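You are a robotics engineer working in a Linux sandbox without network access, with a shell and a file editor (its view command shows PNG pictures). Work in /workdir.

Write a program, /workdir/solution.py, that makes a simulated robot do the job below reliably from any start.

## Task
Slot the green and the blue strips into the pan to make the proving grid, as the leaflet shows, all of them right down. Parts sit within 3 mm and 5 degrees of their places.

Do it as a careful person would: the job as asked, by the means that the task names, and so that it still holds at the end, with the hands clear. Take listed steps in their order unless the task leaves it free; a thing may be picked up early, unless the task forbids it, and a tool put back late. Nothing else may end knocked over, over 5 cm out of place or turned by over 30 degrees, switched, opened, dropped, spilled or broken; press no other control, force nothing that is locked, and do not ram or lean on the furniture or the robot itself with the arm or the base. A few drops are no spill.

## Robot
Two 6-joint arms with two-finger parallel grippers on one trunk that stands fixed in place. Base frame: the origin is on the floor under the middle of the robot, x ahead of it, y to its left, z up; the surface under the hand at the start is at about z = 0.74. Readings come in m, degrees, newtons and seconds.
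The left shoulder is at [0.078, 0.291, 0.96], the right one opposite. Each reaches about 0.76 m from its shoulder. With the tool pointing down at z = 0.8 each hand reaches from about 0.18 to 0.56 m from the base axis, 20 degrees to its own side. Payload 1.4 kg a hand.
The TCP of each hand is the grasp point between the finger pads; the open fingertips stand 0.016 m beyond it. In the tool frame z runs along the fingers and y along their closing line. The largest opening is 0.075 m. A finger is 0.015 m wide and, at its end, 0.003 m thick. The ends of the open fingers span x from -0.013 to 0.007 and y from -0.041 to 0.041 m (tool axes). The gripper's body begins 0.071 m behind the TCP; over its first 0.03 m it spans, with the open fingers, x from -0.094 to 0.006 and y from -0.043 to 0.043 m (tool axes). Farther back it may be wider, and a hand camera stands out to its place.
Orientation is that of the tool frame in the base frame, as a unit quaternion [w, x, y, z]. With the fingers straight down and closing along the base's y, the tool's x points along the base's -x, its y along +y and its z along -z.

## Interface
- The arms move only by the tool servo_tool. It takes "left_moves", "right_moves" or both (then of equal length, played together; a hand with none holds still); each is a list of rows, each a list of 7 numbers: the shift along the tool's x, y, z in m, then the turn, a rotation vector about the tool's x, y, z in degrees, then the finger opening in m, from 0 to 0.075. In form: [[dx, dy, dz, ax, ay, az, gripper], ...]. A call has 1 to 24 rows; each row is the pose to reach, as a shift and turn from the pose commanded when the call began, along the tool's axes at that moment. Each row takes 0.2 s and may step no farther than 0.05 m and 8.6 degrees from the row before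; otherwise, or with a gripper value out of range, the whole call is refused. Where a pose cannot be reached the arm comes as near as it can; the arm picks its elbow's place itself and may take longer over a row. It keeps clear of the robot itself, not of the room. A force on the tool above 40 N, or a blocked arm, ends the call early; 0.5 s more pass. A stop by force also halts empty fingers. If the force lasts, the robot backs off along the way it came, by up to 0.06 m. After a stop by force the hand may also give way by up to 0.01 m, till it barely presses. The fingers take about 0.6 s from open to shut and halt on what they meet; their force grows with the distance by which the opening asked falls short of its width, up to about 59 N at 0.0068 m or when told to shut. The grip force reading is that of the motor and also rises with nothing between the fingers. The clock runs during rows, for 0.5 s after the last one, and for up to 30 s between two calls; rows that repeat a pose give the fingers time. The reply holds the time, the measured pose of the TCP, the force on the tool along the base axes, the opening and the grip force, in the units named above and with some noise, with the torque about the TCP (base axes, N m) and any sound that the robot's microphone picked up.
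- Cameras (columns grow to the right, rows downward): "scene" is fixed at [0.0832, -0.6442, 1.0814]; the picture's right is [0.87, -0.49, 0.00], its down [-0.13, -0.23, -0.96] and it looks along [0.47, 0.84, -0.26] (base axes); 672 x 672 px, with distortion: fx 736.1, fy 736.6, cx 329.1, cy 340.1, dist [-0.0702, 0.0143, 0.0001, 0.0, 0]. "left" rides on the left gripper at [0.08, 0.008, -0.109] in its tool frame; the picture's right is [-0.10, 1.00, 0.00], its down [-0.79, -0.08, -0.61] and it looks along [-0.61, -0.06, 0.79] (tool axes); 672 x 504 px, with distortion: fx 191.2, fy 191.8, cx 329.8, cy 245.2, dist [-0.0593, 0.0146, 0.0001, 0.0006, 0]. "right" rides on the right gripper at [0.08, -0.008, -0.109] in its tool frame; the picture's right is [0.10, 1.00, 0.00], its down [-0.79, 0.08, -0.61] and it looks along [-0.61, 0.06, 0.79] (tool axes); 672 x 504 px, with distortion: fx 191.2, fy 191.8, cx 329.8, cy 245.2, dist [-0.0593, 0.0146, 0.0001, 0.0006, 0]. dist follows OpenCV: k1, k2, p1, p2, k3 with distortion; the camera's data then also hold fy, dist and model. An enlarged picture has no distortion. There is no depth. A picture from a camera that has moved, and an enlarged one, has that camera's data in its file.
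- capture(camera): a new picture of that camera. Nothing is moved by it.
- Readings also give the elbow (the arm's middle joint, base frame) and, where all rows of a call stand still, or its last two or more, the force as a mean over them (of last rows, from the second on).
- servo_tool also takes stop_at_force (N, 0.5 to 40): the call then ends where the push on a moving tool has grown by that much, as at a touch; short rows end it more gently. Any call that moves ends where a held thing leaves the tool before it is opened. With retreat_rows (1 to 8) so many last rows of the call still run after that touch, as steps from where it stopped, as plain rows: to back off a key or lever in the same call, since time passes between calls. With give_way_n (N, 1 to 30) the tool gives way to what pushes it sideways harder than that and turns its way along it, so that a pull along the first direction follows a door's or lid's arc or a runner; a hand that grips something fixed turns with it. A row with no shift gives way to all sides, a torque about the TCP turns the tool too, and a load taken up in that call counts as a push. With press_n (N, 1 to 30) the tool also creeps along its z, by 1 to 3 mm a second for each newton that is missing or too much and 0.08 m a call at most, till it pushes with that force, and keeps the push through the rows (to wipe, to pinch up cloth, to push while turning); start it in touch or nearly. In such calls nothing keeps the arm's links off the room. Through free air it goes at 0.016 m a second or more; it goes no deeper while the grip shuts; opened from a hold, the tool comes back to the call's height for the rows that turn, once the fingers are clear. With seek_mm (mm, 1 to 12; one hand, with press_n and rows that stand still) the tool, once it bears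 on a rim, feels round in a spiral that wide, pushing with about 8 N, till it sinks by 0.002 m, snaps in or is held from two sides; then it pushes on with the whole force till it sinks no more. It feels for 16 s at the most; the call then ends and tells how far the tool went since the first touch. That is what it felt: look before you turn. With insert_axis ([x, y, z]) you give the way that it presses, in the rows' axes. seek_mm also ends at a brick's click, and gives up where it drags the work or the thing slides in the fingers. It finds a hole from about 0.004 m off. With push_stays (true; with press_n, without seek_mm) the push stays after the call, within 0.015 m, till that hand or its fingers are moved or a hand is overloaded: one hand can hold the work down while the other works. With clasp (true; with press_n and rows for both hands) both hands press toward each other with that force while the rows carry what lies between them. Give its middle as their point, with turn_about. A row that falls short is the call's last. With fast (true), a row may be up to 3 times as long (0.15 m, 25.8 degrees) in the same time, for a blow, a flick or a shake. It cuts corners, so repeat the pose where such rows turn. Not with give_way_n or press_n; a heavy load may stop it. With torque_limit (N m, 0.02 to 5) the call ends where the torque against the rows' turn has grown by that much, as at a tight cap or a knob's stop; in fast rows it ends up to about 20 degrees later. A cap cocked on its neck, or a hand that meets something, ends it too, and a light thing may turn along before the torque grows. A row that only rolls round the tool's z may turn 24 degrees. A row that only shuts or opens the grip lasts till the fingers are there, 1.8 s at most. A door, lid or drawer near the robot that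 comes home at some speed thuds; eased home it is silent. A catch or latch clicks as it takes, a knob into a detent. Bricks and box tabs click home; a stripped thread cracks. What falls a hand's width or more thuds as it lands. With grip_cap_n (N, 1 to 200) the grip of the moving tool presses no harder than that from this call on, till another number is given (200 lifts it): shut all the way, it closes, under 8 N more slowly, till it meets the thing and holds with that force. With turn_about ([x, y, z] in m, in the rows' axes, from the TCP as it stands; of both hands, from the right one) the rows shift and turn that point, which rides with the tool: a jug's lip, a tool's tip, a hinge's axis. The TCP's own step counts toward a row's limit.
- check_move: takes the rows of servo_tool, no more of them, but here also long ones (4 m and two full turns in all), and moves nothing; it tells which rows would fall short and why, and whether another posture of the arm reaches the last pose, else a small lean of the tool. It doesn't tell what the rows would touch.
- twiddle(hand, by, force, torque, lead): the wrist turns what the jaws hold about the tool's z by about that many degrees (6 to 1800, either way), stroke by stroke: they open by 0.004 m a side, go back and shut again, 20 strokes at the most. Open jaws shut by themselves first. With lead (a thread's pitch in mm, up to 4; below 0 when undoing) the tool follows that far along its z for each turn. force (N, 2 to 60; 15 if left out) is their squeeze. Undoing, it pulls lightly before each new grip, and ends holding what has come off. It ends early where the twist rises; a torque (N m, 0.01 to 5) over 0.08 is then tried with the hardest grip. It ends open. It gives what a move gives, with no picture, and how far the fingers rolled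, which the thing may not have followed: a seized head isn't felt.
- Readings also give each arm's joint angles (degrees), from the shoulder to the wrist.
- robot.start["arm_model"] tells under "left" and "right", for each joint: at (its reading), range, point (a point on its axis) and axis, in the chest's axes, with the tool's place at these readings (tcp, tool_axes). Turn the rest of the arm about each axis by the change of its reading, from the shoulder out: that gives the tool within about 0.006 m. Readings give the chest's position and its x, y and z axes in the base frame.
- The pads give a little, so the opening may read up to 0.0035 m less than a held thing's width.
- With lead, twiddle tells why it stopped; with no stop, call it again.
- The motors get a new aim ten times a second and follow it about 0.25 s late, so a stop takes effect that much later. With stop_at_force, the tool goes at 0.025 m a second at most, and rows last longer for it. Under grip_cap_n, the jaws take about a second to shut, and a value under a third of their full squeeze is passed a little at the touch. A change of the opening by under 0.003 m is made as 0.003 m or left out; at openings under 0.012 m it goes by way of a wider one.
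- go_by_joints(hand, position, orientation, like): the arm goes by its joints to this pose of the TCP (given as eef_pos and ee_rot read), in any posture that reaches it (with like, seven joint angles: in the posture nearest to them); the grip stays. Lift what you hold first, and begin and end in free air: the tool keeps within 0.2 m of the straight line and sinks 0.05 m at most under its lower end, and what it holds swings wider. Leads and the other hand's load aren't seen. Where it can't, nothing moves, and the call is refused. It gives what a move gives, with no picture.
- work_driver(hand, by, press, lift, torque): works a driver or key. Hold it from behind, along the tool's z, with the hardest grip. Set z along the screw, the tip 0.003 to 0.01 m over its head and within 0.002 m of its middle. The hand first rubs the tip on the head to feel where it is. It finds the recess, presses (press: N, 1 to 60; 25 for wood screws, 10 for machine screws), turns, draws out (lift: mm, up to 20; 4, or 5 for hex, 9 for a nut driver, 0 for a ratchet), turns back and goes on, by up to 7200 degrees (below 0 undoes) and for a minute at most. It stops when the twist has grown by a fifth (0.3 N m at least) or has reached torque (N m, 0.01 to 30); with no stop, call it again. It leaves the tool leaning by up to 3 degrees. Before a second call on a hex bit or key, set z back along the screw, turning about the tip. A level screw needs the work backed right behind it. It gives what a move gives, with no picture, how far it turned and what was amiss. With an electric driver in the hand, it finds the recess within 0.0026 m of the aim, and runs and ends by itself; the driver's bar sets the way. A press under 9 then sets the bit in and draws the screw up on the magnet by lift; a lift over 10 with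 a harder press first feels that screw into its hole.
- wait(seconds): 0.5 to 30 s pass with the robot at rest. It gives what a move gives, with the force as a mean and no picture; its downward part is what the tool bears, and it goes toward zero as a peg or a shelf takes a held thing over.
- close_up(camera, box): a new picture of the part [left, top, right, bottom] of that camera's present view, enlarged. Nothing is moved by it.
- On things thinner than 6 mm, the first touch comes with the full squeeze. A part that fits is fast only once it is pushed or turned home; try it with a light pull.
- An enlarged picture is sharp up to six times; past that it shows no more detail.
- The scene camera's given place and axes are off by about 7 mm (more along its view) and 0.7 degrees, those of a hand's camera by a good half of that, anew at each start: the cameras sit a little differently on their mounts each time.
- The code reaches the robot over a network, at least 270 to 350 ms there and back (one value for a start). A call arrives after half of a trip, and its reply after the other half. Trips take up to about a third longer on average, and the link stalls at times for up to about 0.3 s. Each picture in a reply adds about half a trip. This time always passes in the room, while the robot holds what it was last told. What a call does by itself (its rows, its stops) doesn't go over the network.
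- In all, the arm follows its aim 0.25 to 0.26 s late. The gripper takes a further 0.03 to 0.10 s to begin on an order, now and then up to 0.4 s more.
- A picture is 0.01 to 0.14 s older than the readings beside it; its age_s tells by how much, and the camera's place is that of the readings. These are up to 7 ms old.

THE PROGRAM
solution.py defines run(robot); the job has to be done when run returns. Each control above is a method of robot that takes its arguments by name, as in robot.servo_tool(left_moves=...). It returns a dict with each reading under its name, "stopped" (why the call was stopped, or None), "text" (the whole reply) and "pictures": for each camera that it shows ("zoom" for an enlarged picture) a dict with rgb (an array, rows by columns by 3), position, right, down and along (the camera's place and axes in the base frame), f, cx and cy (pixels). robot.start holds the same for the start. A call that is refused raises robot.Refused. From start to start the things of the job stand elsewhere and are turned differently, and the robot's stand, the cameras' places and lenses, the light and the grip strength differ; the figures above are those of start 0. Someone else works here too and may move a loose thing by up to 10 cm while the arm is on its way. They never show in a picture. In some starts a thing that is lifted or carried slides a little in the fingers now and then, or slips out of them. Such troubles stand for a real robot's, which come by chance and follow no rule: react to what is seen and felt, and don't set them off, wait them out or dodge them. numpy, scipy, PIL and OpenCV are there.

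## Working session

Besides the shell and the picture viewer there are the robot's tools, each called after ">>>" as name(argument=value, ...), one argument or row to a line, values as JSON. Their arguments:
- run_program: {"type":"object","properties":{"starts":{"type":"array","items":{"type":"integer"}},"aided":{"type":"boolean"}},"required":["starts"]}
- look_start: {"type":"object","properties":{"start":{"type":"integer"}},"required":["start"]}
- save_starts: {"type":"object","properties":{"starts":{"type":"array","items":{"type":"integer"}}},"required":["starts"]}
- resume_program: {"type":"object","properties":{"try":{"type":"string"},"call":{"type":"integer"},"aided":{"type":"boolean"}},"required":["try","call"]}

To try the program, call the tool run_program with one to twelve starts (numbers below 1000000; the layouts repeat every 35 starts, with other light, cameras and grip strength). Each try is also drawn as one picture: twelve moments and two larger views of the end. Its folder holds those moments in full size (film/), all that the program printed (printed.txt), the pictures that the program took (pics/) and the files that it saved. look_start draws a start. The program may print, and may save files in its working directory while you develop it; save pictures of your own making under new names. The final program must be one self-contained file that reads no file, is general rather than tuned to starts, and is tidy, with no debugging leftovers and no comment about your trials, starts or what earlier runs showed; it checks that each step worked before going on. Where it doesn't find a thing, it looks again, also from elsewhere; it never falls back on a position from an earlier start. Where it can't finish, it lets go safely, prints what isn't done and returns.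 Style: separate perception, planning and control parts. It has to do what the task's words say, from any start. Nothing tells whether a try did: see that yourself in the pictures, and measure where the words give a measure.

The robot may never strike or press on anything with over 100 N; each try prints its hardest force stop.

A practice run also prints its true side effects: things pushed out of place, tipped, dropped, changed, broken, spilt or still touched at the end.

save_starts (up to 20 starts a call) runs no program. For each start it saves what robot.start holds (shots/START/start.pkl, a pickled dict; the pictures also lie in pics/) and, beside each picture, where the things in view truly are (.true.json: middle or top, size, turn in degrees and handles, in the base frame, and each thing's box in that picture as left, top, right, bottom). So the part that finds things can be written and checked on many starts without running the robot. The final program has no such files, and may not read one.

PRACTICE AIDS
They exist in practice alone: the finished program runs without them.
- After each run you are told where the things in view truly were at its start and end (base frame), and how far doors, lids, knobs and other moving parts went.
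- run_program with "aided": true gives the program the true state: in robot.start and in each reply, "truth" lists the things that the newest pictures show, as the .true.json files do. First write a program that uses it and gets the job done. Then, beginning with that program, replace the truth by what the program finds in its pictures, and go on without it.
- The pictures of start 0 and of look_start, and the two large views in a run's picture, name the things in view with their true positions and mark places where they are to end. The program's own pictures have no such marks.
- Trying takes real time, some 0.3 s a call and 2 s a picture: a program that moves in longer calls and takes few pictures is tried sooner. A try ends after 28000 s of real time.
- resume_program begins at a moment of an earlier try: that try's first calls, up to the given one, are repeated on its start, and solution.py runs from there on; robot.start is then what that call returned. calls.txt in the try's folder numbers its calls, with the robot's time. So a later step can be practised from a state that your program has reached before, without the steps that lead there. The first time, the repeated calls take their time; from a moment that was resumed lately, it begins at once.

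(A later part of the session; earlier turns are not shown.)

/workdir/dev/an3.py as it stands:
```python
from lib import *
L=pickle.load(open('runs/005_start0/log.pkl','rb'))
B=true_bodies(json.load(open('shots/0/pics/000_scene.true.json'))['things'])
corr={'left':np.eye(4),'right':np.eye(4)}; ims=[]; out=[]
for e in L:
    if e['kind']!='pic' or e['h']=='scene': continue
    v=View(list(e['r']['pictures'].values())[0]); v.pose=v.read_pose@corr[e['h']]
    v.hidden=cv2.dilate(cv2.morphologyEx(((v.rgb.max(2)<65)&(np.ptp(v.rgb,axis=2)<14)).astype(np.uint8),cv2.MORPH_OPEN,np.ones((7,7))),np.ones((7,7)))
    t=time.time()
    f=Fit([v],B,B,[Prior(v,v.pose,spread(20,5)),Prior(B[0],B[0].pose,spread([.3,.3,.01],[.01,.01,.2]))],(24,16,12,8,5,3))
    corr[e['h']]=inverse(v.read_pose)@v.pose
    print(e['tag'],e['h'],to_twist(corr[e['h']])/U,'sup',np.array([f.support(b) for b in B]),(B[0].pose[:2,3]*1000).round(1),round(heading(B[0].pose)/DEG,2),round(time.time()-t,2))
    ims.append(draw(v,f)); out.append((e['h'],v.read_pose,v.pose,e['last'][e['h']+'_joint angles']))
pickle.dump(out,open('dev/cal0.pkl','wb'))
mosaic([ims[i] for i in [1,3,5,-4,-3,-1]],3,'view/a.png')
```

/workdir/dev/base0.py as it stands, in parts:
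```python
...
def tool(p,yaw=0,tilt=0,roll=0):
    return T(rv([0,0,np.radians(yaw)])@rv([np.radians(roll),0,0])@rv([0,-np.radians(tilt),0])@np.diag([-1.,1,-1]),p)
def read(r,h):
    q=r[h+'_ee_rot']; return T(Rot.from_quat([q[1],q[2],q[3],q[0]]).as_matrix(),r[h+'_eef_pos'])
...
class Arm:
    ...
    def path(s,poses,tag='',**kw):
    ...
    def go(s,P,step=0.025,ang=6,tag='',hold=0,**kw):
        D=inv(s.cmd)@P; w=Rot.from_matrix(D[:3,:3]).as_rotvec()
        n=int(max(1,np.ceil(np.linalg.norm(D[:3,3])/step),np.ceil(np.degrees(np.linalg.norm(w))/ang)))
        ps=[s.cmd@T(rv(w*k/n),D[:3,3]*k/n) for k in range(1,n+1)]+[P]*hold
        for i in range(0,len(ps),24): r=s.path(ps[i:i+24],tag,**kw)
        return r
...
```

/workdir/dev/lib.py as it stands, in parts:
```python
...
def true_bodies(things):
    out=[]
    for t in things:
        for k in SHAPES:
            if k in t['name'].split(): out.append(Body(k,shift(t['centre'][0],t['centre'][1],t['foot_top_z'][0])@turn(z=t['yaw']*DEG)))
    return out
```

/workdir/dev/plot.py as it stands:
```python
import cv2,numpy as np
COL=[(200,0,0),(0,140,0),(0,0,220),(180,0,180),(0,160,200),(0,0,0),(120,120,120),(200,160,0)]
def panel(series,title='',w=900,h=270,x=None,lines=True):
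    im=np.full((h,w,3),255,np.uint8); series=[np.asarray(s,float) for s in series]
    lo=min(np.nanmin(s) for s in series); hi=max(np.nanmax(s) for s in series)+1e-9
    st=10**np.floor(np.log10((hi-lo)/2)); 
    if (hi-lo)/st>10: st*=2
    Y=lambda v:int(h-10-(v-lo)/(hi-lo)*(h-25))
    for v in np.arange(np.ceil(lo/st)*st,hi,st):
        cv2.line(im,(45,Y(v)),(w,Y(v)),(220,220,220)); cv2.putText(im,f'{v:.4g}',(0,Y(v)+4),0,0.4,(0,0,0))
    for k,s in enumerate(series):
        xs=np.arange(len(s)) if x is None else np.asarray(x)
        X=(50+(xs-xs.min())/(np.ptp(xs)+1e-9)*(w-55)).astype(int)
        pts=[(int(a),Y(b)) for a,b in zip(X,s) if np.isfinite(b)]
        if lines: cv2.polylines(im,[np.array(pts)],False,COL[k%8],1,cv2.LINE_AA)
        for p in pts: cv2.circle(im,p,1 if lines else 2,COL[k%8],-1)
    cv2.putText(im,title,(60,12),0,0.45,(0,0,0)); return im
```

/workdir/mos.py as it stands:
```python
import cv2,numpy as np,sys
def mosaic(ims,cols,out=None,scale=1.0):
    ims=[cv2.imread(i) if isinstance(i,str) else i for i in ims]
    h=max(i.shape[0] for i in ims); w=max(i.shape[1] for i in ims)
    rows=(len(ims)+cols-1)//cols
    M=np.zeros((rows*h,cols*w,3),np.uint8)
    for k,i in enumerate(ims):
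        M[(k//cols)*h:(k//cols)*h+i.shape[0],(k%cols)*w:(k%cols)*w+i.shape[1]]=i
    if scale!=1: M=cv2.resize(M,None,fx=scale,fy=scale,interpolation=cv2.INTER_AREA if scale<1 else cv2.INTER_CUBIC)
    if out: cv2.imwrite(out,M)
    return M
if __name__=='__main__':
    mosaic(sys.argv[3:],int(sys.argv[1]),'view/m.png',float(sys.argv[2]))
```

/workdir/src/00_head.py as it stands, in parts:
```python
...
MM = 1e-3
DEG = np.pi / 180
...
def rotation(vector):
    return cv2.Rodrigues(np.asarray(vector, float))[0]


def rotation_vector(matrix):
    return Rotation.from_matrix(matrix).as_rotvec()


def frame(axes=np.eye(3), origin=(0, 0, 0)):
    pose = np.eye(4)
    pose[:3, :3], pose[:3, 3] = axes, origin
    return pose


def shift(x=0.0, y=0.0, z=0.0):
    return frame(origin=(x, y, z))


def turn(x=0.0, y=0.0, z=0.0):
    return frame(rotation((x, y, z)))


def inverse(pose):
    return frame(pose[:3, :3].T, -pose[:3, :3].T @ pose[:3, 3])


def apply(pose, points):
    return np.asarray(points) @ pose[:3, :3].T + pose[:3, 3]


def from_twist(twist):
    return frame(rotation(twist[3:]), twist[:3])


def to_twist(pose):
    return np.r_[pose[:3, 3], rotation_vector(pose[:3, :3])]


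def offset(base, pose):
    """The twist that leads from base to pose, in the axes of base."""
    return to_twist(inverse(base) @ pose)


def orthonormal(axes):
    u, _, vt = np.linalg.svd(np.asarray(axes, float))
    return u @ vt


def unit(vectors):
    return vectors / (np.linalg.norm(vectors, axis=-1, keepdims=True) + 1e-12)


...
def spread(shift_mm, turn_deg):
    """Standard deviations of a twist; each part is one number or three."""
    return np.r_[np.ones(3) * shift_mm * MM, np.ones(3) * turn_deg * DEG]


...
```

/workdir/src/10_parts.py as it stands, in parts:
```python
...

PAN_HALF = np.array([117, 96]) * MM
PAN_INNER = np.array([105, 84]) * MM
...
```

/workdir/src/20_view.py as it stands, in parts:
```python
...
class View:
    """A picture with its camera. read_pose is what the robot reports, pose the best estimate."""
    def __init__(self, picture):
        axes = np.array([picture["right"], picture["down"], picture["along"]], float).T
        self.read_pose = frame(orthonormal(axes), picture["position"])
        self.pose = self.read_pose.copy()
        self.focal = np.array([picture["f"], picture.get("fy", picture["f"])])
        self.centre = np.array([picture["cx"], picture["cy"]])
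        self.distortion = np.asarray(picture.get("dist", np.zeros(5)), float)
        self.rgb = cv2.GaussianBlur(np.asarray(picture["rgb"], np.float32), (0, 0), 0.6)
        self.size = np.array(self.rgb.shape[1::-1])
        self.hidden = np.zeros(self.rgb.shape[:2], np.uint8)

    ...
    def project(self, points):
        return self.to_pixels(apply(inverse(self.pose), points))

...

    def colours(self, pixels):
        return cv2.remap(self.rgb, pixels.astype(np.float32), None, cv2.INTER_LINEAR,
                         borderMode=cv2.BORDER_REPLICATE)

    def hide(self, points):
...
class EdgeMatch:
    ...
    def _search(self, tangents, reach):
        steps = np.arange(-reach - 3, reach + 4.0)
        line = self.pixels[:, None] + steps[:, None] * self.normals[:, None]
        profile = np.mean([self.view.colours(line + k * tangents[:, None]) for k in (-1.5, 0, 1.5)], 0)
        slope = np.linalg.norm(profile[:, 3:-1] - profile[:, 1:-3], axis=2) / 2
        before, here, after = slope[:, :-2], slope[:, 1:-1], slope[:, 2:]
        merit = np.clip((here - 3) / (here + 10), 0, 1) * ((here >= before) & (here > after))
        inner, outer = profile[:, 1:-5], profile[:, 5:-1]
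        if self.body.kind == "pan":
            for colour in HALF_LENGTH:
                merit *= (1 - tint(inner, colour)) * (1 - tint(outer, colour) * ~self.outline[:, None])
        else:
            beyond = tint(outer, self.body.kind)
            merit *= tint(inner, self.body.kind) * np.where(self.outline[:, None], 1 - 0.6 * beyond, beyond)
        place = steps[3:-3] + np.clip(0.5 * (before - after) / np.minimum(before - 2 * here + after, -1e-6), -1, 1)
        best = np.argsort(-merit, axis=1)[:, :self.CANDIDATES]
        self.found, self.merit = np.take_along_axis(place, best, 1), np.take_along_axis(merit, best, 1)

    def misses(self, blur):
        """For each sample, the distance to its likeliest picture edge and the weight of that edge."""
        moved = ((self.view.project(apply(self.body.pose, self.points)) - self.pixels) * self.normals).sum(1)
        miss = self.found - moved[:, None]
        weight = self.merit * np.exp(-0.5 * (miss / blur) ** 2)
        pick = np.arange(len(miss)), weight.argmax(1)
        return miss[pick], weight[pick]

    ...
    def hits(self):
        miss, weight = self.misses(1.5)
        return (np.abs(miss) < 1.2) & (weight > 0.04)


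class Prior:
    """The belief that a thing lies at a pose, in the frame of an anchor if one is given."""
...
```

```bash
cd /workdir; cat > dev/an4.py <<'E'
from lib import *
run,s=sys.argv[1],int(sys.argv[2])
L=pickle.load(open(f'runs/{run}_start{s}/log.pkl','rb'))
B=true_bodies(json.load(open(f'shots/{s}/pics/000_left.true.json'))['things'])
corr={}; data=[]
rng=np.random.default_rng(0)
for e in L:
    if e['kind']!='pic' or e['tag']=='fing': continue
    v=View(list(e['r']['pictures'].values())[0])
    v.hidden=cv2.dilate(cv2.morphologyEx(((v.rgb.max(2)<75)&(np.ptp(v.rgb,axis=2)<16)).astype(np.uint8),cv2.MORPH_OPEN,np.ones((15,15))),np.ones((7,7)))
    best=None
    for k in range(3 if e['h'] in corr else 30):
        v.pose=v.read_pose@corr[e['h']]@turn(*rng.normal(size=3)*DEG*(k>0)) if e['h'] in corr else v.read_pose@turn(*rng.normal(size=3)*3*DEG)
        f=Fit([v],B,B,[Prior(v,v.pose,spread(20,5))],(16,10,6,3))
        sc=sum(m.hits().sum() for m in f.matches)
        if best is None or sc>best[0]: best=(sc,v.pose)
    v.pose=best[1]
    f=Fit([v],B,B,[Prior(v,v.pose,spread(20,5)),Prior(B[0],B[0].pose,spread([.1,.1,.01],[.01,.01,.1]))],(5,3))
    corr[e['h']]=inverse(v.read_pose)@v.pose
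    P=[];Q=[];N=[];W=[];K=[]
    for m in f.matches:
        miss,w=m.misses(1.5); X=apply(m.body.pose,m.points); ok=w>0.05
        P.append(X[ok]);Q.append((v.project(X)+miss[:,None]*m.normals)[ok]);N.append(m.normals[ok]);W.append(w[ok]);K.append(np.full(ok.sum(),m.body.kind=='pan'))
    v.rgb=None;v.hidden=None
    data.append((e['h'],e['tag'],v,*map(np.concatenate,(P,Q,N,W,K)),e['last'][e['h']+'_joint angles']))
for h in HANDS:
  for tag in ['full','z1','z2']:
    D=[d for d in data if d[:2]==(h,tag)]
    base=[(d[2].pose.copy(),d[2].focal.copy(),d[2].centre.copy(),d[2].distortion.copy()) for d in D]
    def res(x):
        o=[]
        for i,d in enumerate(D):
            v=d[2]; v.pose=base[i][0]@from_twist(x[6+6*i:12+6*i]); v.focal=base[i][1]*(1+x[:2]); v.centre=base[i][2]+x[2:4]*base[i][1]; v.distortion=base[i][3]+[x[4],x[5],0,0,0]
            o.append(((v.project(d[3])-d[4])*d[5]).sum(1)*np.sqrt(d[6]))
        return np.concatenate(o)
    x0=np.zeros(6+6*len(D)); r0=res(x0).std(); r=least_squares(res,x0,x_scale=0.01,loss='soft_l1',f_scale=0.3); res(r.x)
    print(h,tag,base[0][1],base[0][2],'df% dc(mrad/10) dk%',r.x[:6]*100,'rms',round(r0,3),round(r.fun.std(),3),'corr',to_twist(inverse(D[1][2].read_pose)@D[1][2].pose)/U, to_twist(inverse(D[1][2].read_pose)@base[1][0])/U)
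pickle.dump([(d[0],d[1],d[2].read_pose,d[2].pose,d[-1]) for d in data],open(f'dev/cal{s}b.pkl','wb'))
E
for s in 0 6 15; do python3 dev/an4.py 006 $s; done
```

```text
left full [191.2 191.8] [329.8 245.2] df% dc(mrad/10) dk% [ 0.03 -0.86 -0.14  0.77 -0.05 -0.03] rms 0.387 0.38 corr [ 3.22  4.55  0.02 -1.15 -1.91  0.98] [ 3.46  0.53 -0.2  -1.14 -1.88  0.98]
left z1 [180.9 180.9] [332. 246.] df% dc(mrad/10) dk% [ 0.19 -0.65 -0.17  0.88 -0.12  0.02] rms 0.383 0.378 corr [ 3.21  4.34 -0.46 -1.17 -1.9   0.98] [ 3.45  0.61  0.23 -1.08 -1.86  0.99]
left z2 [337.7 337.7] [336.2 459.6] df% dc(mrad/10) dk% [ 0.19 -0.04 -0.11  0.35  0.02 -0.01] rms 0.379 0.38 corr [ 2.4   2.43  0.17 -0.92 -1.85  1.07] [ 2.58  1.5   1.07 -0.83 -1.83  1.07]
right full [191.2 191.8] [329.8 245.2] df% dc(mrad/10) dk% [ 0.5  -0.1  -0.29  0.89 -0.02 -0.01] rms 0.373 0.37 corr [-6.55  2.39 -1.48  1.58 -0.44 -0.21] [-6.08 -0.41  0.25  1.77 -0.39 -0.2 ]
right z1 [180.9 180.9] [332. 246.] df% dc(mrad/10) dk% [ 0.74 -0.08 -0.25  1.44 -0.   -0.  ] rms 0.363 0.359 corr [-6.07  3.61 -2.84  1.44 -0.46 -0.26] [-5.94 -0.22  0.43  1.82 -0.39 -0.23]
right z2 [337.7 337.7] [336.2 459.6] df% dc(mrad/10) dk% [ 0.68  0.03 -0.04  1.37 -0.06  0.02] rms 0.35 0.349 corr [-5.25  3.91 -2.13  1.61 -0.53 -0.36] [-5.31  1.02  1.    2.06 -0.52 -0.35]
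left full [191.2 191.8] [329.8 245.2] df% dc(mrad/10) dk% [ 0.27 -1.54 -0.02  2.04 -0.21 -0.03] rms 0.385 0.375 corr [ -3.34   4.72 -10.54  -1.45   0.52  -0.81] [-3.12 -3.3  -9.69 -1.14  0.49 -0.84]
left z1 [180.9 180.9] [332. 246.] df% dc(mrad/10) dk% [ 0.61 -1.61 -0.1   2.65 -0.28  0.03] rms 0.39 0.377 corr [ -3.76   6.17 -12.72  -1.62   0.54  -0.78] [-3.13 -3.06 -9.63 -1.08  0.5  -0.85]
left z2 [337.7 337.7] [336.2 459.6] df% dc(mrad/10) dk% [ 0.3  -0.39 -0.09  0.9   0.01 -0.02] rms 0.355 0.353 corr [ -4.78  -0.81 -10.86  -1.26   0.59  -0.67] [-4.58 -3.79 -9.31 -1.07  0.6  -0.68]
right full [191.2 191.8] [329.8 245.2] df% dc(mrad/10) dk% [ 0.44 -0.79 -0.26  1.6  -0.24  0.03] rms 0.394 0.388 corr [-4.86  8.63  3.34  1.77 -1.05  0.4 ] [-4.62  3.24  4.48  2.06 -0.96  0.39]
right z1 [180.9 180.9] [332. 246.] df% dc(mrad/10) dk% [ 0.73 -0.59 -0.38  1.88 -0.2   0.04] rms 0.377 0.367 corr [-4.98  8.76  1.66  1.64 -1.07  0.37] [-4.64  3.37  4.54  2.11 -0.95  0.39]
right z2 [337.7 337.7] [336.2 459.6] df% dc(mrad/10) dk% [ 0.89  0.27 -0.12  1.52 -0.1   0.05] rms 0.328 0.322 corr [-3.16  5.85  0.33  1.56 -1.23  0.2 ] [-3.03  3.41  4.42  2.17 -1.2   0.2 ]
left full [191.2 191.8] [329.8 245.2] df% dc(mrad/10) dk% [ 0.1  -1.17 -0.17  1.21 -0.14 -0.02] rms 0.366 0.358 corr [ 0.73  3.34  0.12 -1.75 -0.5   0.29] [ 1.12 -2.08  0.3  -1.64 -0.46  0.27]
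left z1 [180.9 180.9] [332. 246.] df% dc(mrad/10) dk% [ 0.21 -1.01 -0.2   1.23 -0.2   0.03] rms 0.362 0.355 corr [ 0.72  2.89 -0.52 -1.76 -0.51  0.31] [ 1.35 -2.28  0.4  -1.62 -0.49  0.28]
left z2 [337.7 337.7] [336.2 459.6] df% dc(mrad/10) dk% [ 0.22 -0.11 -0.1   0.5   0.01  0.01] rms 0.335 0.334 corr [ 0.14 -0.77 -0.35 -1.63 -0.44  0.36] [ 0.39 -2.5   0.75 -1.55 -0.43  0.36]
right full [191.2 191.8] [329.8 245.2] df% dc(mrad/10) dk% [ 0.4  -0.64 -0.19  1.72 -0.31  0.01] rms 0.415 0.409 corr [-7.19  9.28  0.02  2.72 -0.57  0.95] [-7.14  4.96  1.49  3.22 -0.47  0.95]
right z1 [180.9 180.9] [332. 246.] df% dc(mrad/10) dk% [ 0.69 -0.75 -0.34  2.07 -0.32  0.04] rms 0.384 0.375 corr [-7.23 10.82 -1.17  2.72 -0.62  0.92] [-6.97  5.21  1.54  3.29 -0.49  0.96]
right z2 [337.7 337.7] [336.2 459.6] df% dc(mrad/10) dk% [ 0.51 -0.18 -0.1   1.35 -0.23  0.09] rms 0.31 0.305 corr [-4.95  7.2  -1.15  2.76 -0.85  0.75] [-4.8   4.43  1.1   3.22 -0.81  0.75]
```

```bash
cd /workdir; cat > dev/an5.py <<'E'
from lib import *
import scipy.sparse as sp
for s in [0,6,15]:
  L=[e for e in pickle.load(open(f'runs/006_start{s}/log.pkl','rb')) if e['kind']=='pic' and e['tag']!='fing']
  C=pickle.load(open(f'dev/cal{s}b.pkl','rb'))
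  B=true_bodies(json.load(open(f'shots/{s}/pics/000_left.true.json'))['things'])
  for h in HANDS:
   for tag in ['full','z2']:
    D=[]
    for e,c in zip(L,C):
      if (e['h'],e['tag'])!=(h,tag): continue
      v=View(list(e['r']['pictures'].values())[0]); v.pose=c[3]
      v.hidden=cv2.dilate(cv2.morphologyEx(((v.rgb.max(2)<75)&(np.ptp(v.rgb,axis=2)<16)).astype(np.uint8),cv2.MORPH_OPEN,np.ones((15,15))),np.ones((7,7)))
      f=Fit([v],B,B,[Prior(v,v.pose,spread(20,5)),Prior(B[0],B[0].pose,spread([.1,.1,.01],[.01,.01,.1]))],(12,8,5,3))
      R=[]
      for m in f.matches:
        miss,w=m.misses(1.5); X=apply(m.body.pose,m.points); ok=w>0.05; Q=v.project(X)+miss[:,None]*m.normals
        a=v.colours((Q+2*m.normals)[:,None])[:,0].mean(1); b=v.colours((Q-2*m.normals)[:,None])[:,0].mean(1)
        pol=(a-b)/(a+b); p=m.points; G=np.zeros((len(p),3,9)); pan=m.body.kind=='pan'
        if pan:
            G[:,2,0]=np.abs(p[:,2]-PAN_FLOOR)<1e-5
            for a in (0,1):
                G[:,a,1]=np.sign(p[:,a])*(np.abs(np.abs(p[:,a])-PAN_HALF[a])<1e-5)
                G[:,a,2]=np.sign(p[:,a])*(np.abs(np.abs(p[:,a])-PAN_INNER[a])<1e-5)
            G[:,0,6]=1;G[:,1,7]=1;G[:,0,8]=-p[:,1]*10;G[:,1,8]=p[:,0]*10
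        else:
            G[:,2,3]=p[:,2]>0.0399; G[:,2,4]=p[:,2]<0.0001; G[:,1,5]=np.sign(p[:,1].round(5))
        R.append([x[ok] for x in (X,Q,m.normals,w,pol,np.einsum('ij,njk->nik',m.body.pose[:3,:3],G))])
      D.append([v,v.pose.copy(),v.focal.copy(),v.centre.copy()]+[np.concatenate(x) for x in zip(*R)])
    def res(x):
        o=[]
        for i,(v,P,F,Cc,X,Q,N,w,pol,G) in enumerate(D):
            v.pose=P@from_twist(x[14+6*i:20+6*i]); v.focal=F*(1+x[:2]); v.centre=Cc+x[2:4]*F
            o.append((((v.project(X+G@x[5:14]*0.1)-Q)*N).sum(1)-100*x[4]*pol)*np.sqrt(w))
        return np.concatenate(o)
    r=least_squares(res,np.zeros(14+6*len(D)),x_scale=0.01,loss='soft_l1',f_scale=0.3,max_nfev=12)
    print(s,h[0],tag,'intr%',r.x[:4]*100,'pol',r.x[4:5]*100,'floor,outer,inner,top,bot,thick',r.x[5:11]*100,round(r.fun.std(),3))
E
python3 dev/an5.py
```

```text
0 l full intr% [-0.74 -1.   -0.22 -0.85] pol [0.36] floor,outer,inner,top,bot,thick [ 0.16 -0.39  0.08 -0.07  0.04 -0.09] 0.368
0 l z2 intr% [-0.59 -0.38 -0.11 -0.82] pol [0.22] floor,outer,inner,top,bot,thick [ 0.4  -0.36  0.03  0.02  0.34 -0.08] 0.349
0 r full intr% [-0.4  -0.34 -0.2  -0.75] pol [0.46] floor,outer,inner,top,bot,thick [ 0.08 -0.31  0.17  0.01  0.36 -0.08] 0.354
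0 r z2 intr% [ 0.15 -0.11 -0.03  0.5 ] pol [0.28] floor,outer,inner,top,bot,thick [ 0.17 -0.35  0.07  0.19  0.1  -0.08] 0.335
6 l full intr% [-1.14 -1.14 -0.25 -1.58] pol [0.93] floor,outer,inner,top,bot,thick [-0.11 -0.27  0.26 -0.24  0.1  -0.15] 0.347
6 l z2 intr% [ 0.15 -0.47 -0.12  0.81] pol [0.74] floor,outer,inner,top,bot,thick [-0.4  -0.28  0.14  0.34  0.07 -0.1 ] 0.319
6 r full intr% [-0.06 -0.31 -0.18  0.18] pol [0.97] floor,outer,inner,top,bot,thick [-0.29 -0.23  0.2   0.16 -0.12 -0.09] 0.363
6 r z2 intr% [ 0.9   0.21 -0.11  1.72] pol [0.75] floor,outer,inner,top,bot,thick [-0.6  -0.3   0.17  0.34 -0.26 -0.09] 0.293
15 l full intr% [-0.76 -1.18 -0.32 -0.7 ] pol [0.58] floor,outer,inner,top,bot,thick [ 0.02 -0.2   0.2  -0.02  0.08 -0.11] 0.344
15 l z2 intr% [-0.1  -0.3  -0.13  0.14] pol [0.35] floor,outer,inner,top,bot,thick [-0.18 -0.23  0.14  0.23  0.17 -0.09] 0.317
15 r full intr% [-0.35  0.09 -0.03 -0.65] pol [0.76] floor,outer,inner,top,bot,thick [ 0.02 -0.05  0.28  0.03  0.25 -0.03] 0.394
15 r z2 intr% [ 0.55 -0.1  -0.12  1.41] pol [0.61] floor,outer,inner,top,bot,thick [-0.24 -0.27  0.04  0.4  -0.17 -0.08] 0.275
```

```bash
cd /workdir; python3 - <<'E'
s=open('src/20_view.py').read()
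s=s.replace('''self.centre = np.array([picture["cx"], picture["cy"]])''','''self.centre = np.array([picture["cx"], picture["cy"]]) - 0.5''')
s=s.replace('''        self.rgb = cv2.GaussianBlur(np.asarray(picture["rgb"], np.float32), (0, 0), 0.6)
''','''        self.light = cv2.GaussianBlur(np.asarray(picture["rgb"], np.float32) ** 2, (0, 0), 0.6)
        self.rgb = np.sqrt(self.light)
''')
s=s.replace('''    def colours(self, pixels):
        return cv2.remap(self.rgb, pixels.astype(np.float32), None, cv2.INTER_LINEAR,
                         borderMode=cv2.BORDER_REPLICATE)
''','''    def colours(self, pixels):
        return np.sqrt(cv2.remap(self.light, pixels.astype(np.float32), None, cv2.INTER_LINEAR,
                                 borderMode=cv2.BORDER_REPLICATE))
''')
s=s.replace('''        profile = np.mean([self.view.colours(line + k * tangents[:, None]) for k in (-1.5, 0, 1.5)], 0)
        slope = np.linalg.norm(profile[:, 3:-1] - profile[:, 1:-3], axis=2) / 2
        before, here, after = slope[:, :-2], slope[:, 1:-1], slope[:, 2:]
        merit = np.clip((here - 3) / (here + 10), 0, 1) * ((here >= before) & (here > after))
''','''        light = np.mean([self.view.colours(line + k * tangents[:, None]) ** 2 for k in (-1.5, 0, 1.5)], 0)
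        slope = np.linalg.norm(light[:, 3:-1] - light[:, 1:-3], axis=2)
        before, here, after = slope[:, :-2], slope[:, 1:-1], slope[:, 2:]
        profile = np.sqrt(light)
        contrast = np.linalg.norm(profile[:, 4:-2] - profile[:, 2:-4], axis=2) / 2
        merit = np.clip((contrast - 3) / (contrast + 10), 0, 1) * ((here >= before) & (here > after))
''')
open('src/20_view.py','w').write(s)
s=open('src/10_parts.py').read()
s=s.replace("PAN_HALF = np.array([117, 96]) * MM","PAN_HALF = np.array([116.8, 95.8]) * MM")
open('src/10_parts.py','w').write(s)
E
python3 dev/an5.py
```

```text
0 l full intr% [-0.52 -0.82  0.01 -0.34] pol [0.14] floor,outer,inner,top,bot,thick [ 0.19 -0.17  0.07  0.04 -0.09 -0.04] 0.366
0 l z2 intr% [-0.53 -0.39  0.02 -0.61] pol [0.09] floor,outer,inner,top,bot,thick [ 0.42 -0.18  0.02  0.04  0.29 -0.08] 0.354
0 r full intr% [-0.3  -0.25  0.01 -0.36] pol [0.2] floor,outer,inner,top,bot,thick [ 0.04 -0.16  0.13 -0.06  0.07 -0.07] 0.362
0 r z2 intr% [ 0.08 -0.13  0.07  0.51] pol [0.1] floor,outer,inner,top,bot,thick [ 0.26 -0.17  0.06  0.16  0.04 -0.11] 0.337
6 l full intr% [-0.74 -0.79  0.01 -0.76] pol [0.48] floor,outer,inner,top,bot,thick [-0.28 -0.07  0.26 -0.03 -0.09 -0.04] 0.342
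6 l z2 intr% [ 0.26 -0.32  0.03  1.01] pol [0.32] floor,outer,inner,top,bot,thick [-0.39 -0.1   0.13  0.36 -0.07 -0.09] 0.315
6 r full intr% [-0.03 -0.2   0.03  0.35] pol [0.52] floor,outer,inner,top,bot,thick [-0.35 -0.08  0.18  0.11 -0.38 -0.1 ] 0.355
6 r z2 intr% [0.91 0.17 0.01 1.9 ] pol [0.32] floor,outer,inner,top,bot,thick [-0.57 -0.11  0.16  0.29 -0.48 -0.13] 0.294
15 l full intr% [-0.45 -0.87 -0.08 -0.1 ] pol [0.37] floor,outer,inner,top,bot,thick [-0.05 -0.02  0.18  0.09 -0.07 -0.05] 0.343
15 l z2 intr% [ 0.03 -0.19 -0.01  0.42] pol [0.24] floor,outer,inner,top,bot,thick [-0.16 -0.06  0.12  0.24  0.05 -0.09] 0.317
15 r full intr% [-0.33  0.15  0.17 -0.46] pol [0.44] floor,outer,inner,top,bot,thick [-0.04  0.05  0.23 -0.02 -0.02 -0.03] 0.381
15 r z2 intr% [ 0.3  -0.12  0.01  1.07] pol [0.35] floor,outer,inner,top,bot,thick [-0.13 -0.09  0.05  0.27 -0.26 -0.13] 0.28
```

```bash
cd /workdir; sed -i 's/116.8, 95.8/116.7, 95.7/' src/10_parts.py; for s in 0 6 15; do python3 - <<E
s=open('dev/an4.py').read()
s=s[:s.index('for h in HANDS:')]+s[s.index('pickle.dump([(d[0]'):]
import sys; sys.argv=['','006','$s']; sys.path.insert(0,'dev'); exec(s)
E
done; python3 dev/an3.py >/dev/null; cat > dev/an6.py <<'E'
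from lib import *
J=[0,1,3,4,5,6]
def chain(am,q):
    M=shift(z=0.96); out=[]
    for k,j in enumerate(J):
        a=unit(np.array(am['axis'][j])); p=np.array(am['point'][j]); out.append((apply(M,p),M[:3,:3]@a)); R=rotation(a*(q[k]-am['at'][j])*DEG); M=M@frame(R,p-R@p)
    return M,out
def grav(am,q):
    M,o=chain(am,q); P=[p for p,a in o]; tcp=apply(M,am['tcp'])
    masses=[(1,(P[1]+P[2])/2,1.2),(2,(P[2]+P[3])/2,0.9),(3,P[4],0.45),(4,P[5],0.4),(5,P[5]*0.6+tcp*0.4,0.7)]
    return np.array([sum(np.cross(c-p,[0,0,-9.8*m])@a for l,c,m in masses if l>=k) for k,(p,a) in enumerate(o)])
for s in [0,6,15]:
  C=pickle.load(open(f'dev/cal{s}b.pkl','rb'))
  for h in HANDS:
    am=pickle.load(open(f'shots/{s}/start.pkl','rb'))['arm_model'][h]
    D=[(c[2],c[3],np.array(c[4])[J]) for c in C if c[0]==h and c[1]=='full']
    if s==0: D+=[(c[1],c[2],np.array(c[3])[J]) for c in pickle.load(open('dev/cal0.pkl','rb')) if c[0]==h]
    G=[grav(am,d[2]) for d in D]
    def res(x,pr):
        o=[offset(chain(am,q+x[:6]+g*np.r_[0,x[12],x[12],x[13],x[13],0])[0]@inverse(chain(am,q)[0])@R@from_twist(x[6:12]*U),Tt)/U/np.r_[1,1,1,.2,.2,.2] for (R,Tt,q),g in zip(D,G)]
        return np.r_[np.ravel(o),x/pr]
    for cs in [1e-6,0.5]:
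        r=least_squares(res,np.zeros(14),args=(np.r_[[2]*6,[3]*3,[.4]*3,cs,cs*3],))
        print(s,h[0],'dq',r.x[:6],'mount',r.x[6:12],'c',r.x[12:],'res',r.fun[:-14].reshape(-1,6).std(0)*np.r_[1,1,1,.2,.2,.2])
E
python3 dev/an6.py; python3 mos.py 3 0.8 $(ls runs/006_start6/pics/*.png | tail -6)
```

```text
0 l dq [ 0.17 -1.34  1.56 -1.47 -0.68 -1.95] mount [ 0.13  1.76  3.48  0.41 -0.1   0.01] c [0. 0.] res [0.9  0.93 0.74 0.12 0.15 0.14]
0 l dq [ 0.18 -2.74  0.87 -1.49 -0.62 -1.93] mount [ 0.12  1.42  4.04  0.41 -0.14 -0.02] c [0.13 0.27] res [0.89 0.75 0.62 0.09 0.16 0.14]
0 r dq [-0.5   1.52 -1.43  1.92  0.87 -0.31] mount [-1.37  1.33 -0.95 -0.15  0.47  0.46] c [-0. -0.] res [2.44 2.49 1.91 0.46 0.52 0.35]
0 r dq [-0.53  2.44 -1.06  2.25  0.94 -0.33] mount [-1.05  1.48 -1.65 -0.23  0.52  0.48] c [-0.08 -1.2 ] res [2.49 2.49 1.99 0.39 0.51 0.33]
6 l dq [ 0.28 -1.42  1.53 -1.16  0.56  1.04] mount [-1.64 -3.02 -5.78  0.15 -0.29 -0.2 ] c [0. 0.] res [1.72 0.9  0.5  0.22 0.27 0.15]
6 l dq [ 0.28 -1.61  1.46 -1.27  0.54  1.04] mount [-1.59 -2.97 -5.81  0.15 -0.27 -0.18] c [0.02 0.31] res [1.72 0.89 0.48 0.21 0.28 0.15]
6 r dq [-0.51  1.95 -1.1   1.59  0.2   0.4 ] mount [-0.89  6.57 -0.96 -0.23  0.02  0.06] c [-0.  0.] res [2.54 0.83 2.27 0.18 0.61 0.4 ]
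6 r dq [-0.52  4.51  0.04  1.74  0.21  0.39] mount [-0.79  6.22 -0.78 -0.26  0.03  0.06] c [-0.25 -0.1 ] res [2.56 0.7  2.   0.14 0.6  0.39]
15 l dq [ 0.25 -1.54  2.03 -1.82  0.13 -0.44] mount [ 1.07 -1.19  2.79 -0.15 -0.11 -0.11] c [0. 0.] res [1.28 0.83 0.77 0.18 0.26 0.15]
15 l dq [ 0.26 -2.26  1.72 -2.    0.1  -0.44] mount [ 1.17 -1.08  2.72 -0.14 -0.08 -0.09] c [0.07 0.47] res [1.28 0.72 0.67 0.17 0.26 0.15]
15 r dq [-0.89  0.62  0.58  1.2  -0.43 -0.02] mount [-2.52 10.27 -1.27  1.04  0.49  0.51] c [ 0. -0.] res [4.8  2.56 2.52 0.28 0.89 0.42]
15 r dq [-0.89  0.48  0.51  1.23 -0.43 -0.02] mount [-2.51 10.27 -1.26  1.04  0.5   0.52] c [ 0.01 -0.09] res [4.8  2.56 2.51 0.29 0.89 0.42]
```

View /workdir/view/m.png

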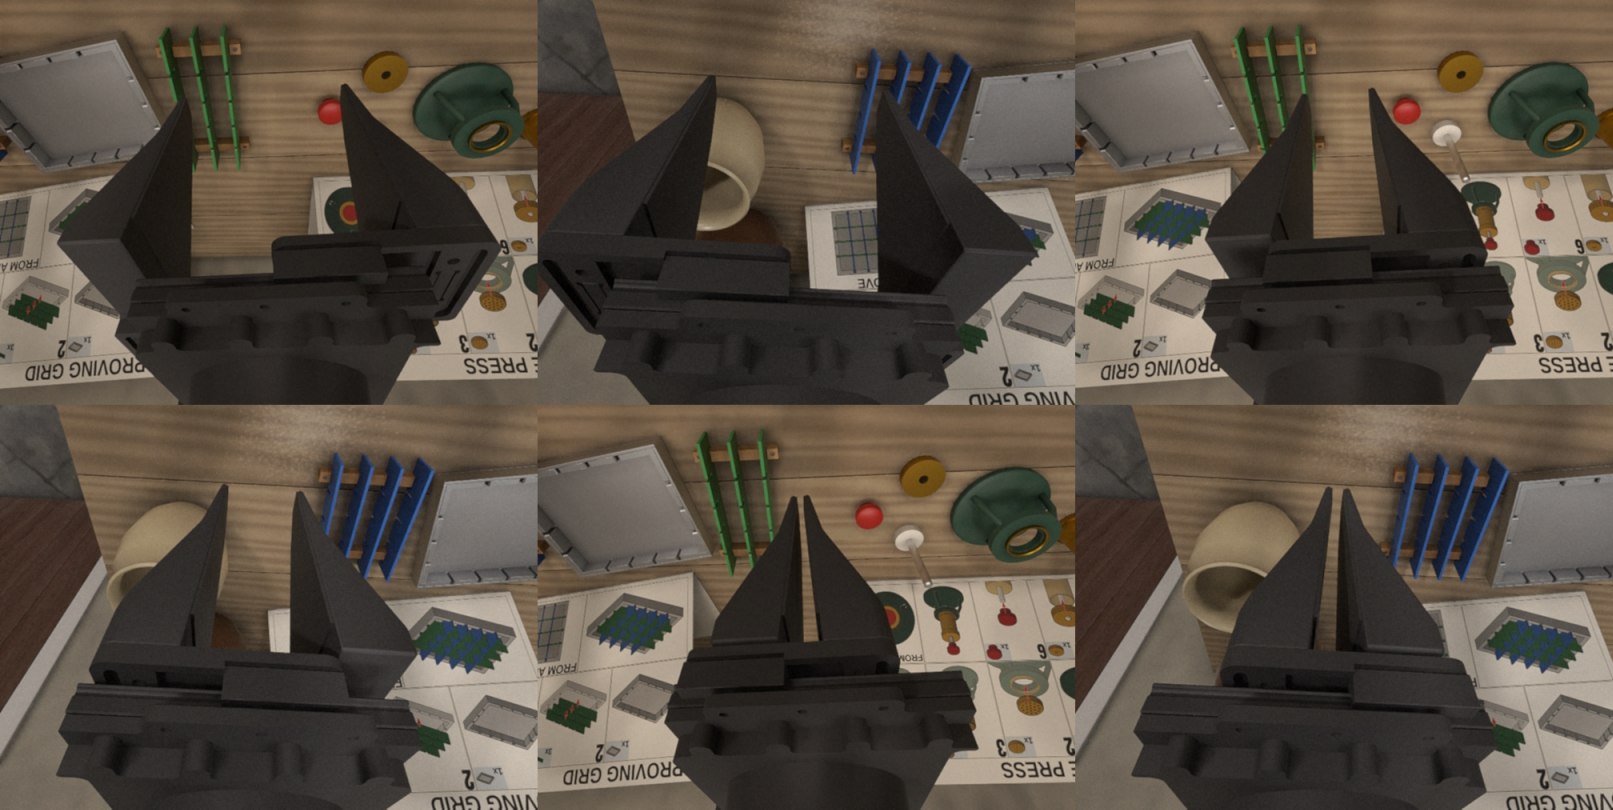

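```bash
cd /workdir; python3 - <<'E'
import sys; sys.path.insert(0,'dev')
s=open('dev/an6.py').read()
s=s.replace("q+x[:6]+g*","q+x[:6]+x[14:20]*(q-np.r_[30,40,80,60,90,0])/57+g*").replace("np.zeros(14)","np.zeros(20)").replace("cs,cs*3]","1e-6,1e-6,[cs*4]*6]").replace("[:-14]","[:-20]").replace("r.x[12:]","r.x[14:]")
s=s.replace("for cs in [1e-6,0.5]","for cs in [0.5]")
exec(s)
E
```

```text
0 l dq [ 0.18 -1.38  1.44 -1.32 -0.63 -1.91] mount [ 0.16  1.23  3.99  0.38 -0.12 -0.01] c [ 0.11  0.76  0.01 -0.24 -0.31 -0.09] res [0.86 0.76 0.68 0.09 0.15 0.14]
0 r dq [-0.5   1.95 -1.4   1.73  0.72 -0.28] mount [-1.83  2.52 -2.6  -0.58  0.35  0.39] c [-0.86 -0.17  0.72  1.65 -4.12 -0.05] res [2.23 2.54 1.91 0.39 0.45 0.28]
6 l dq [ 0.28 -1.35  1.45 -0.93  0.44  1.02] mount [-1.75 -3.04 -5.23 -0.11 -0.22 -0.14] c [ 0.36  0.14  0.01 -0.06 -3.16  0.01] res [1.61 0.9  0.49 0.19 0.25 0.12]
6 r dq [-0.52  2.19 -1.49  2.04 -0.02  0.42] mount [-1.34  6.42 -0.45 -0.75 -0.14 -0.04] c [-0.82 -1.59 -0.53 -0.12 -5.63 -0.04] res [2.33 0.57 1.82 0.16 0.53 0.32]
15 l dq [ 0.26 -1.49  2.14 -1.87  0.07 -0.46] mount [ 0.97 -0.78  2.76 -0.3  -0.08 -0.08] c [ 0.35  0.53  0.2   0.41 -1.85 -0.  ] res [1.12 0.73 0.72 0.17 0.25 0.14]
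15 r dq [-0.88  0.96 -0.52  1.77 -0.46  0.14] mount [-3.34  9.1  -1.8   1.01  0.43  0.51] c [-1.42 -0.58 -1.55 -1.69 -0.69 -0.72] res [4.27 2.1  2.06 0.27 0.92 0.28]
```

```bash
cd /workdir; python3 - <<'E'
import sys; sys.path.insert(0,'dev')
s=open('dev/an6.py').read()
exec(s[:s.index('for s in [0,6,15]')])
for s in [0,6,15]:
  C=pickle.load(open(f'dev/cal{s}b.pkl','rb'))
  for h in HANDS:
    am=pickle.load(open(f'shots/{s}/start.pkl','rb'))['arm_model'][h]
    D=[(c[2],c[3],np.array(c[4])[J]) for c in C if c[0]==h and c[1]=='full']
    Q=np.array([[0,7,88,85,90,0]]+[d[2] for d in D]); G=np.clip(np.diff(Q,axis=0),-1,1)
    def res(x,pr):
        o=[offset(chain(am,q+x[:6]-g*x[12:18])[0]@inverse(chain(am,q)[0])@R@from_twist(x[6:12]*U),Tt)/U/np.r_[1,1,1,.2,.2,.2] for (R,Tt,q),g in zip(D,G)]
        return np.r_[np.ravel(o),x/pr]
    r=least_squares(res,np.zeros(18),args=(np.r_[[2]*6,[3]*3,[.4]*3,[.5]*6],))
    print(s,h[0],'dq',r.x[:6],'mount',r.x[6:12],'bl',r.x[12:],'res',r.fun[:-18].reshape(-1,6).std(0)*np.r_[1,1,1,.2,.2,.2])
E
```

```text
0 l dq [ 0.04 -1.57  1.32 -1.1  -0.77 -1.97] mount [-0.22 -0.01  5.51  0.35 -0.05  0.07] bl [0.13 0.07 0.08 0.08 0.15 0.04] res [0.98 0.57 0.77 0.07 0.11 0.07]
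0 r dq [-0.43  1.94 -1.61  1.93  0.6  -0.32] mount [-2.39  2.29 -2.41 -0.52  0.31  0.37] bl [ 0.14  0.24  0.39 -0.01  0.3   0.14] res [2.91 2.8  1.59 0.4  0.43 0.35]
6 l dq [ 0.29 -1.38  1.46 -1.06  0.48  1.04] mount [-1.4  -3.22 -5.42  0.06 -0.21 -0.15] bl [0.13 0.07 0.1  0.1  0.21 0.06] res [1.62 0.76 0.45 0.2  0.19 0.1 ]
6 r dq [-0.46  2.04 -0.99  1.49  0.03  0.41] mount [-1.58  7.04 -1.21 -0.42 -0.17 -0.05] bl [0.21 0.21 0.31 0.15 0.41 0.16] res [2.34 1.15 1.68 0.18 0.45 0.38]
15 l dq [ 0.27 -1.53  2.15 -1.89  0.07 -0.43] mount [ 1.34 -0.81  2.62 -0.22 -0.05 -0.07] bl [ 0.1   0.09  0.1  -0.    0.16  0.02] res [1.3  0.68 0.75 0.16 0.19 0.12]
15 r dq [-0.89  0.73 -0.45  2.04 -0.53 -0.03] mount [-2.73  7.65  1.04  0.97  0.39  0.44] bl [ 0.28 -0.42 -0.2   0.14  0.2   0.45] res [4.09 2.05 2.2  0.27 0.79 0.45]
```

```bash
cd /workdir; python3 - <<'E'
import sys; sys.path.insert(0,'dev')
s=open('dev/an6.py').read()
exec(s[:s.index('for s in [0,6,15]')])
for s,h,m in [(15,'right',[-2.5,8,0,.5,.3,.4]),(0,'right',[-2,2,-2,-.3,.3,.4])]:
  C=pickle.load(open(f'dev/cal{s}b.pkl','rb'))
  am=pickle.load(open(f'shots/{s}/start.pkl','rb'))['arm_model'][h]
  D=[(c[2],c[3],np.array(c[4])[J]) for c in C if c[0]==h and c[1]!='z1']
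  for R,Tt,q in D:
    r=least_squares(lambda x:offset(chain(am,q+x)[0]@inverse(chain(am,q)[0])@R@from_twist(m*U),Tt)/U,np.zeros(6))
    print(s,q,r.x)
E
```

```text
15 [14.  30.8 52.5 85.3 90.3  4.2] [-0.74  1.91 -1.48  2.59 -0.3   0.54]
15 [14.  30.8 52.5 85.3 90.3  4.2] [-0.26  1.79 -1.59  2.77  0.1   0.96]
15 [31.  41.9 40.2 84.6 91.8 12.5] [-0.89  1.46 -0.63  2.08 -0.19  0.2 ]
15 [31.  41.9 40.2 84.6 91.8 12.5] [-0.56  1.14 -0.06  1.79  0.21  0.52]
15 [ 26.1  36.4  69.6  66.9  83.6 -41.7] [-0.93  1.33 -0.59  2.39 -0.4   0.05]
15 [ 26.1  36.4  69.6  66.9  83.6 -41.7] [-0.84  1.07 -0.05  1.95 -0.27  0.13]
15 [ 32.5  44.2  68.2  61.9  82.  -55. ] [-1.56  1.45 -0.97  2.84 -0.34 -0.27]
15 [ 32.5  44.2  68.2  61.9  82.  -55. ] [-1.56  1.2  -0.37  2.33 -0.38 -0.27]
15 [31.2 43.7 71.  56.7 94.9 31.7] [-1.44  0.75 -0.76  2.74 -2.39 -1.4 ]
15 [31.2 43.7 71.  56.7 94.9 31.7] [-0.35  2.8  -3.04  3.85  0.11  0.45]
15 [29.5 52.8 53.7 72.8 90.5 30.8] [-0.23  2.28 -2.61  3.28  0.52  0.67]
15 [29.5 52.8 53.7 72.8 90.5 30.8] [-0.25  3.04 -4.06  4.34  0.41  0.65]
15 [35.3 40.8 72.1 67.4 90.1 66.6] [-1.57 -1.3   2.33  0.59 -1.53 -1.58]
15 [35.3 40.8 72.1 67.4 90.1 66.6] [-0.62  2.18 -1.92  2.86  0.52  0.52]
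15 [10.2 36.7 80.  53.9 92.1 11.7] [ 0.05  2.08 -2.12  3.16  0.09  1.01]
15 [10.2 36.7 80.  53.9 92.1 11.7] [ 0.21  2.36 -2.85  3.87  0.41  1.08]
0 [14.4 31.2 51.4 86.6 90.4  4.3] [-0.37  1.56 -1.22  1.87  0.31 -0.26]
0 [14.4 31.2 51.4 86.6 90.4  4.3] [-0.11  1.79 -1.75  2.24  0.56 -0.01]
0 [30.9 42.  40.2 85.8 91.7 12.3] [-0.54  1.74 -1.3   1.94  0.58 -0.47]
0 [30.9 42.  40.2 85.8 91.7 12.3] [-0.38  2.48 -2.68  2.75  0.77 -0.37]
0 [ 26.2  36.9  68.8  67.6  83.7 -41.9] [-0.28  1.64 -1.17  1.69  0.75 -0.42]
0 [ 26.2  36.9  68.8  67.6  83.7 -41.9] [-0.22  2.06 -1.84  2.16  0.85 -0.39]
0 [ 32.7  44.3  68.1  61.6  82.2 -54.5] [-0.82  2.09 -2.06  2.39  0.86 -0.63]
0 [ 32.7  44.3  68.1  61.6  82.2 -54.5] [-1.36  0.49  1.2  -0.44 -0.4  -1.09]
0 [31.3 44.2 70.6 56.8 95.  31.4] [-0.85 -1.21  3.33 -1.85 -0.33 -1.  ]
0 [31.3 44.2 70.6 56.8 95.  31.4] [-0.29  2.57 -2.78  3.03  0.71 -0.55]
0 [29.3 52.6 54.5 71.9 90.3 30.8] [-0.2   2.47 -3.1   2.97  0.97 -0.24]
0 [29.3 52.6 54.5 71.9 90.3 30.8] [-0.23  2.85 -3.73  3.41  0.93 -0.3 ]
0 [35.3 41.1 72.1 67.3 90.  66.5] [-0.59  2.48 -2.56  2.94  0.9  -0.36]
0 [35.3 41.1 72.1 67.3 90.  66.5] [-0.6   2.29 -2.11  2.53  0.89 -0.37]
0 [10.3 37.  80.3 53.7 92.1 11.7] [-0.01  3.23 -4.42  2.89  0.87  0.14]
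0 [10.3 37.  80.3 53.7 92.1 11.7] [ 0.1   2.08 -2.29  2.7   0.53 -0.01]
```

```bash
cd /workdir; cat > src/40_kin.py <<'E'
# ======================================================================================
# Planning: arm kinematics
# ======================================================================================

JOINTS = [0, 1, 3, 4, 5, 6]


class Kinematics:
    """An arm's nominal chain, in the base frame and in radians."""

    def __init__(self, start, hand):
        model = start["arm_model"][hand]
        chest = frame(orthonormal(np.transpose(start["chest axes"])), start["chest position"])
        self.rest = np.array(model["at"])[JOINTS] * DEG
        self.limits = np.array(model["range"])[JOINTS].T * DEG
        self.pivots = apply(chest, np.array(model["point"])[JOINTS])
        self.axes = unit(np.array(model["axis"])[JOINTS]) @ chest[:3, :3].T
        self.tool = chest @ frame(orthonormal(np.transpose(model["tool_axes"])), model["tcp"])

    def chain(self, angles):
        """The tool's pose and the joints' pivots and axes."""
        link, pivots, axes = np.eye(4), [], []
        for pivot, axis, angle in zip(self.pivots, self.axes, angles - self.rest):
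            pivots.append(apply(link, pivot))
            axes.append(link[:3, :3] @ axis)
            spin = rotation(axis * angle)
            link = link @ frame(spin, pivot - spin @ pivot)
        return link @ self.tool, np.array(pivots), np.array(axes)

    def pose(self, angles):
        return self.chain(angles)[0]

    def solve(self, goal):
        """Joint angles for a tool pose with the elbow up, or None. The joints' limits are not applied."""
        ahead = [p[:2] - self.pivots[0, :2] for p in (self.pivots[3], goal[:3, 3])]
        swing = np.diff([np.arctan2(y, x) for x, y in ahead])[0] * np.sign(self.axes[0, 2])
        angles = np.r_[self.rest[0] + swing, np.array([30, 85, 60, 90, 0]) * DEG]
        for _ in range(30):
            pose, pivots, axes = self.chain(angles)
            error = np.r_[goal[:3, 3] - pose[:3, 3], 0.2 * rotation_vector(goal[:3, :3] @ pose[:3, :3].T)]
            if np.abs(error).max() < 1e-5:
                return angles
            jacobian = np.vstack([np.cross(axes, pose[:3, 3] - pivots).T, 0.2 * axes.T])
            step = jacobian.T @ np.linalg.solve(jacobian @ jacobian.T + 2e-5 * np.eye(6), error)
            angles = angles + step * min(1, 0.5 / np.abs(step).max())
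        return None

    def slack(self, angles):
        """How far the angles keep from the joints' limits and from a stretched elbow."""
        if angles is None:
            return -np.pi
        shoulder, elbow, wrist = self.chain(angles)[1][1:4]
        bend = np.arccos(np.clip(unit(elbow - shoulder) @ unit(wrist - elbow), -1, 1))
        return min((angles - self.limits[0]).min(), (self.limits[1] - angles).min(), (bend - 15 * DEG) / 2)


E
cat > dev/e4.py <<'E'
def run(robot):
    rng=np.random.default_rng(0)
    L=Arm(robot,'left'); R=Arm(robot,'right')
    R.go(tool([0.33,-0.3,1.0],0,0)); L.go(tool([0.33,0.3,1.0],0,0))
    for A,p in [(L,[0.42,0.07,0.87]),(R,[0.44,-0.13,0.87])]:
        K=Kinematics(robot.start,A.h); P0=tool(p,0,10); A.go(P0)
        amp=np.array([0.4,1.1,1.1,0.9,0.6,0.6])*DEG
        for name,seq in [('none',[0]*3),('c1',[1,-1]*5+[0]),('c1.5',[1.5,-1.5]*5+[0]),('d1.5',[1.5*(1-k/12)*(-1)**k for k in range(13)]),('d2.5',[2.5*(1-k/12)*(-1)**k for k in range(13)]),('D2',[(2-1.6*k/22)*(-1)**k for k in range(23)]+[0]),('s1.6',[(1.6-1.3*(k//2)/10)*(-1)**(k//2) for k in range(22)]+[0])]:
            E=[]
            for i in range(10):
                P=P0@from_twist(rng.normal(size=6)*spread(3,0.6)); q=K.solve(P)
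                r=A.path([K.pose(q+amp*np.array([1,1,-1,1,1,1])*s) for s in seq],tag=name)
                M=read(r,A.h); E.append(np.r_[(M[:3,3]-P[:3,3])/MM,(K.solve(M)-q)/DEG])
            print(A.h,name,np.mean(E,0).round(2),np.std(E,0).round(2))
E
cat src/00_head.py src/40_kin.py dev/base0.py dev/e4.py > solution.py; sed -i 's/^LOG=\[\]/LOG=[]; np.set_printoptions(suppress=True,linewidth=200)/' solution.py
```

```text
(no output)
```

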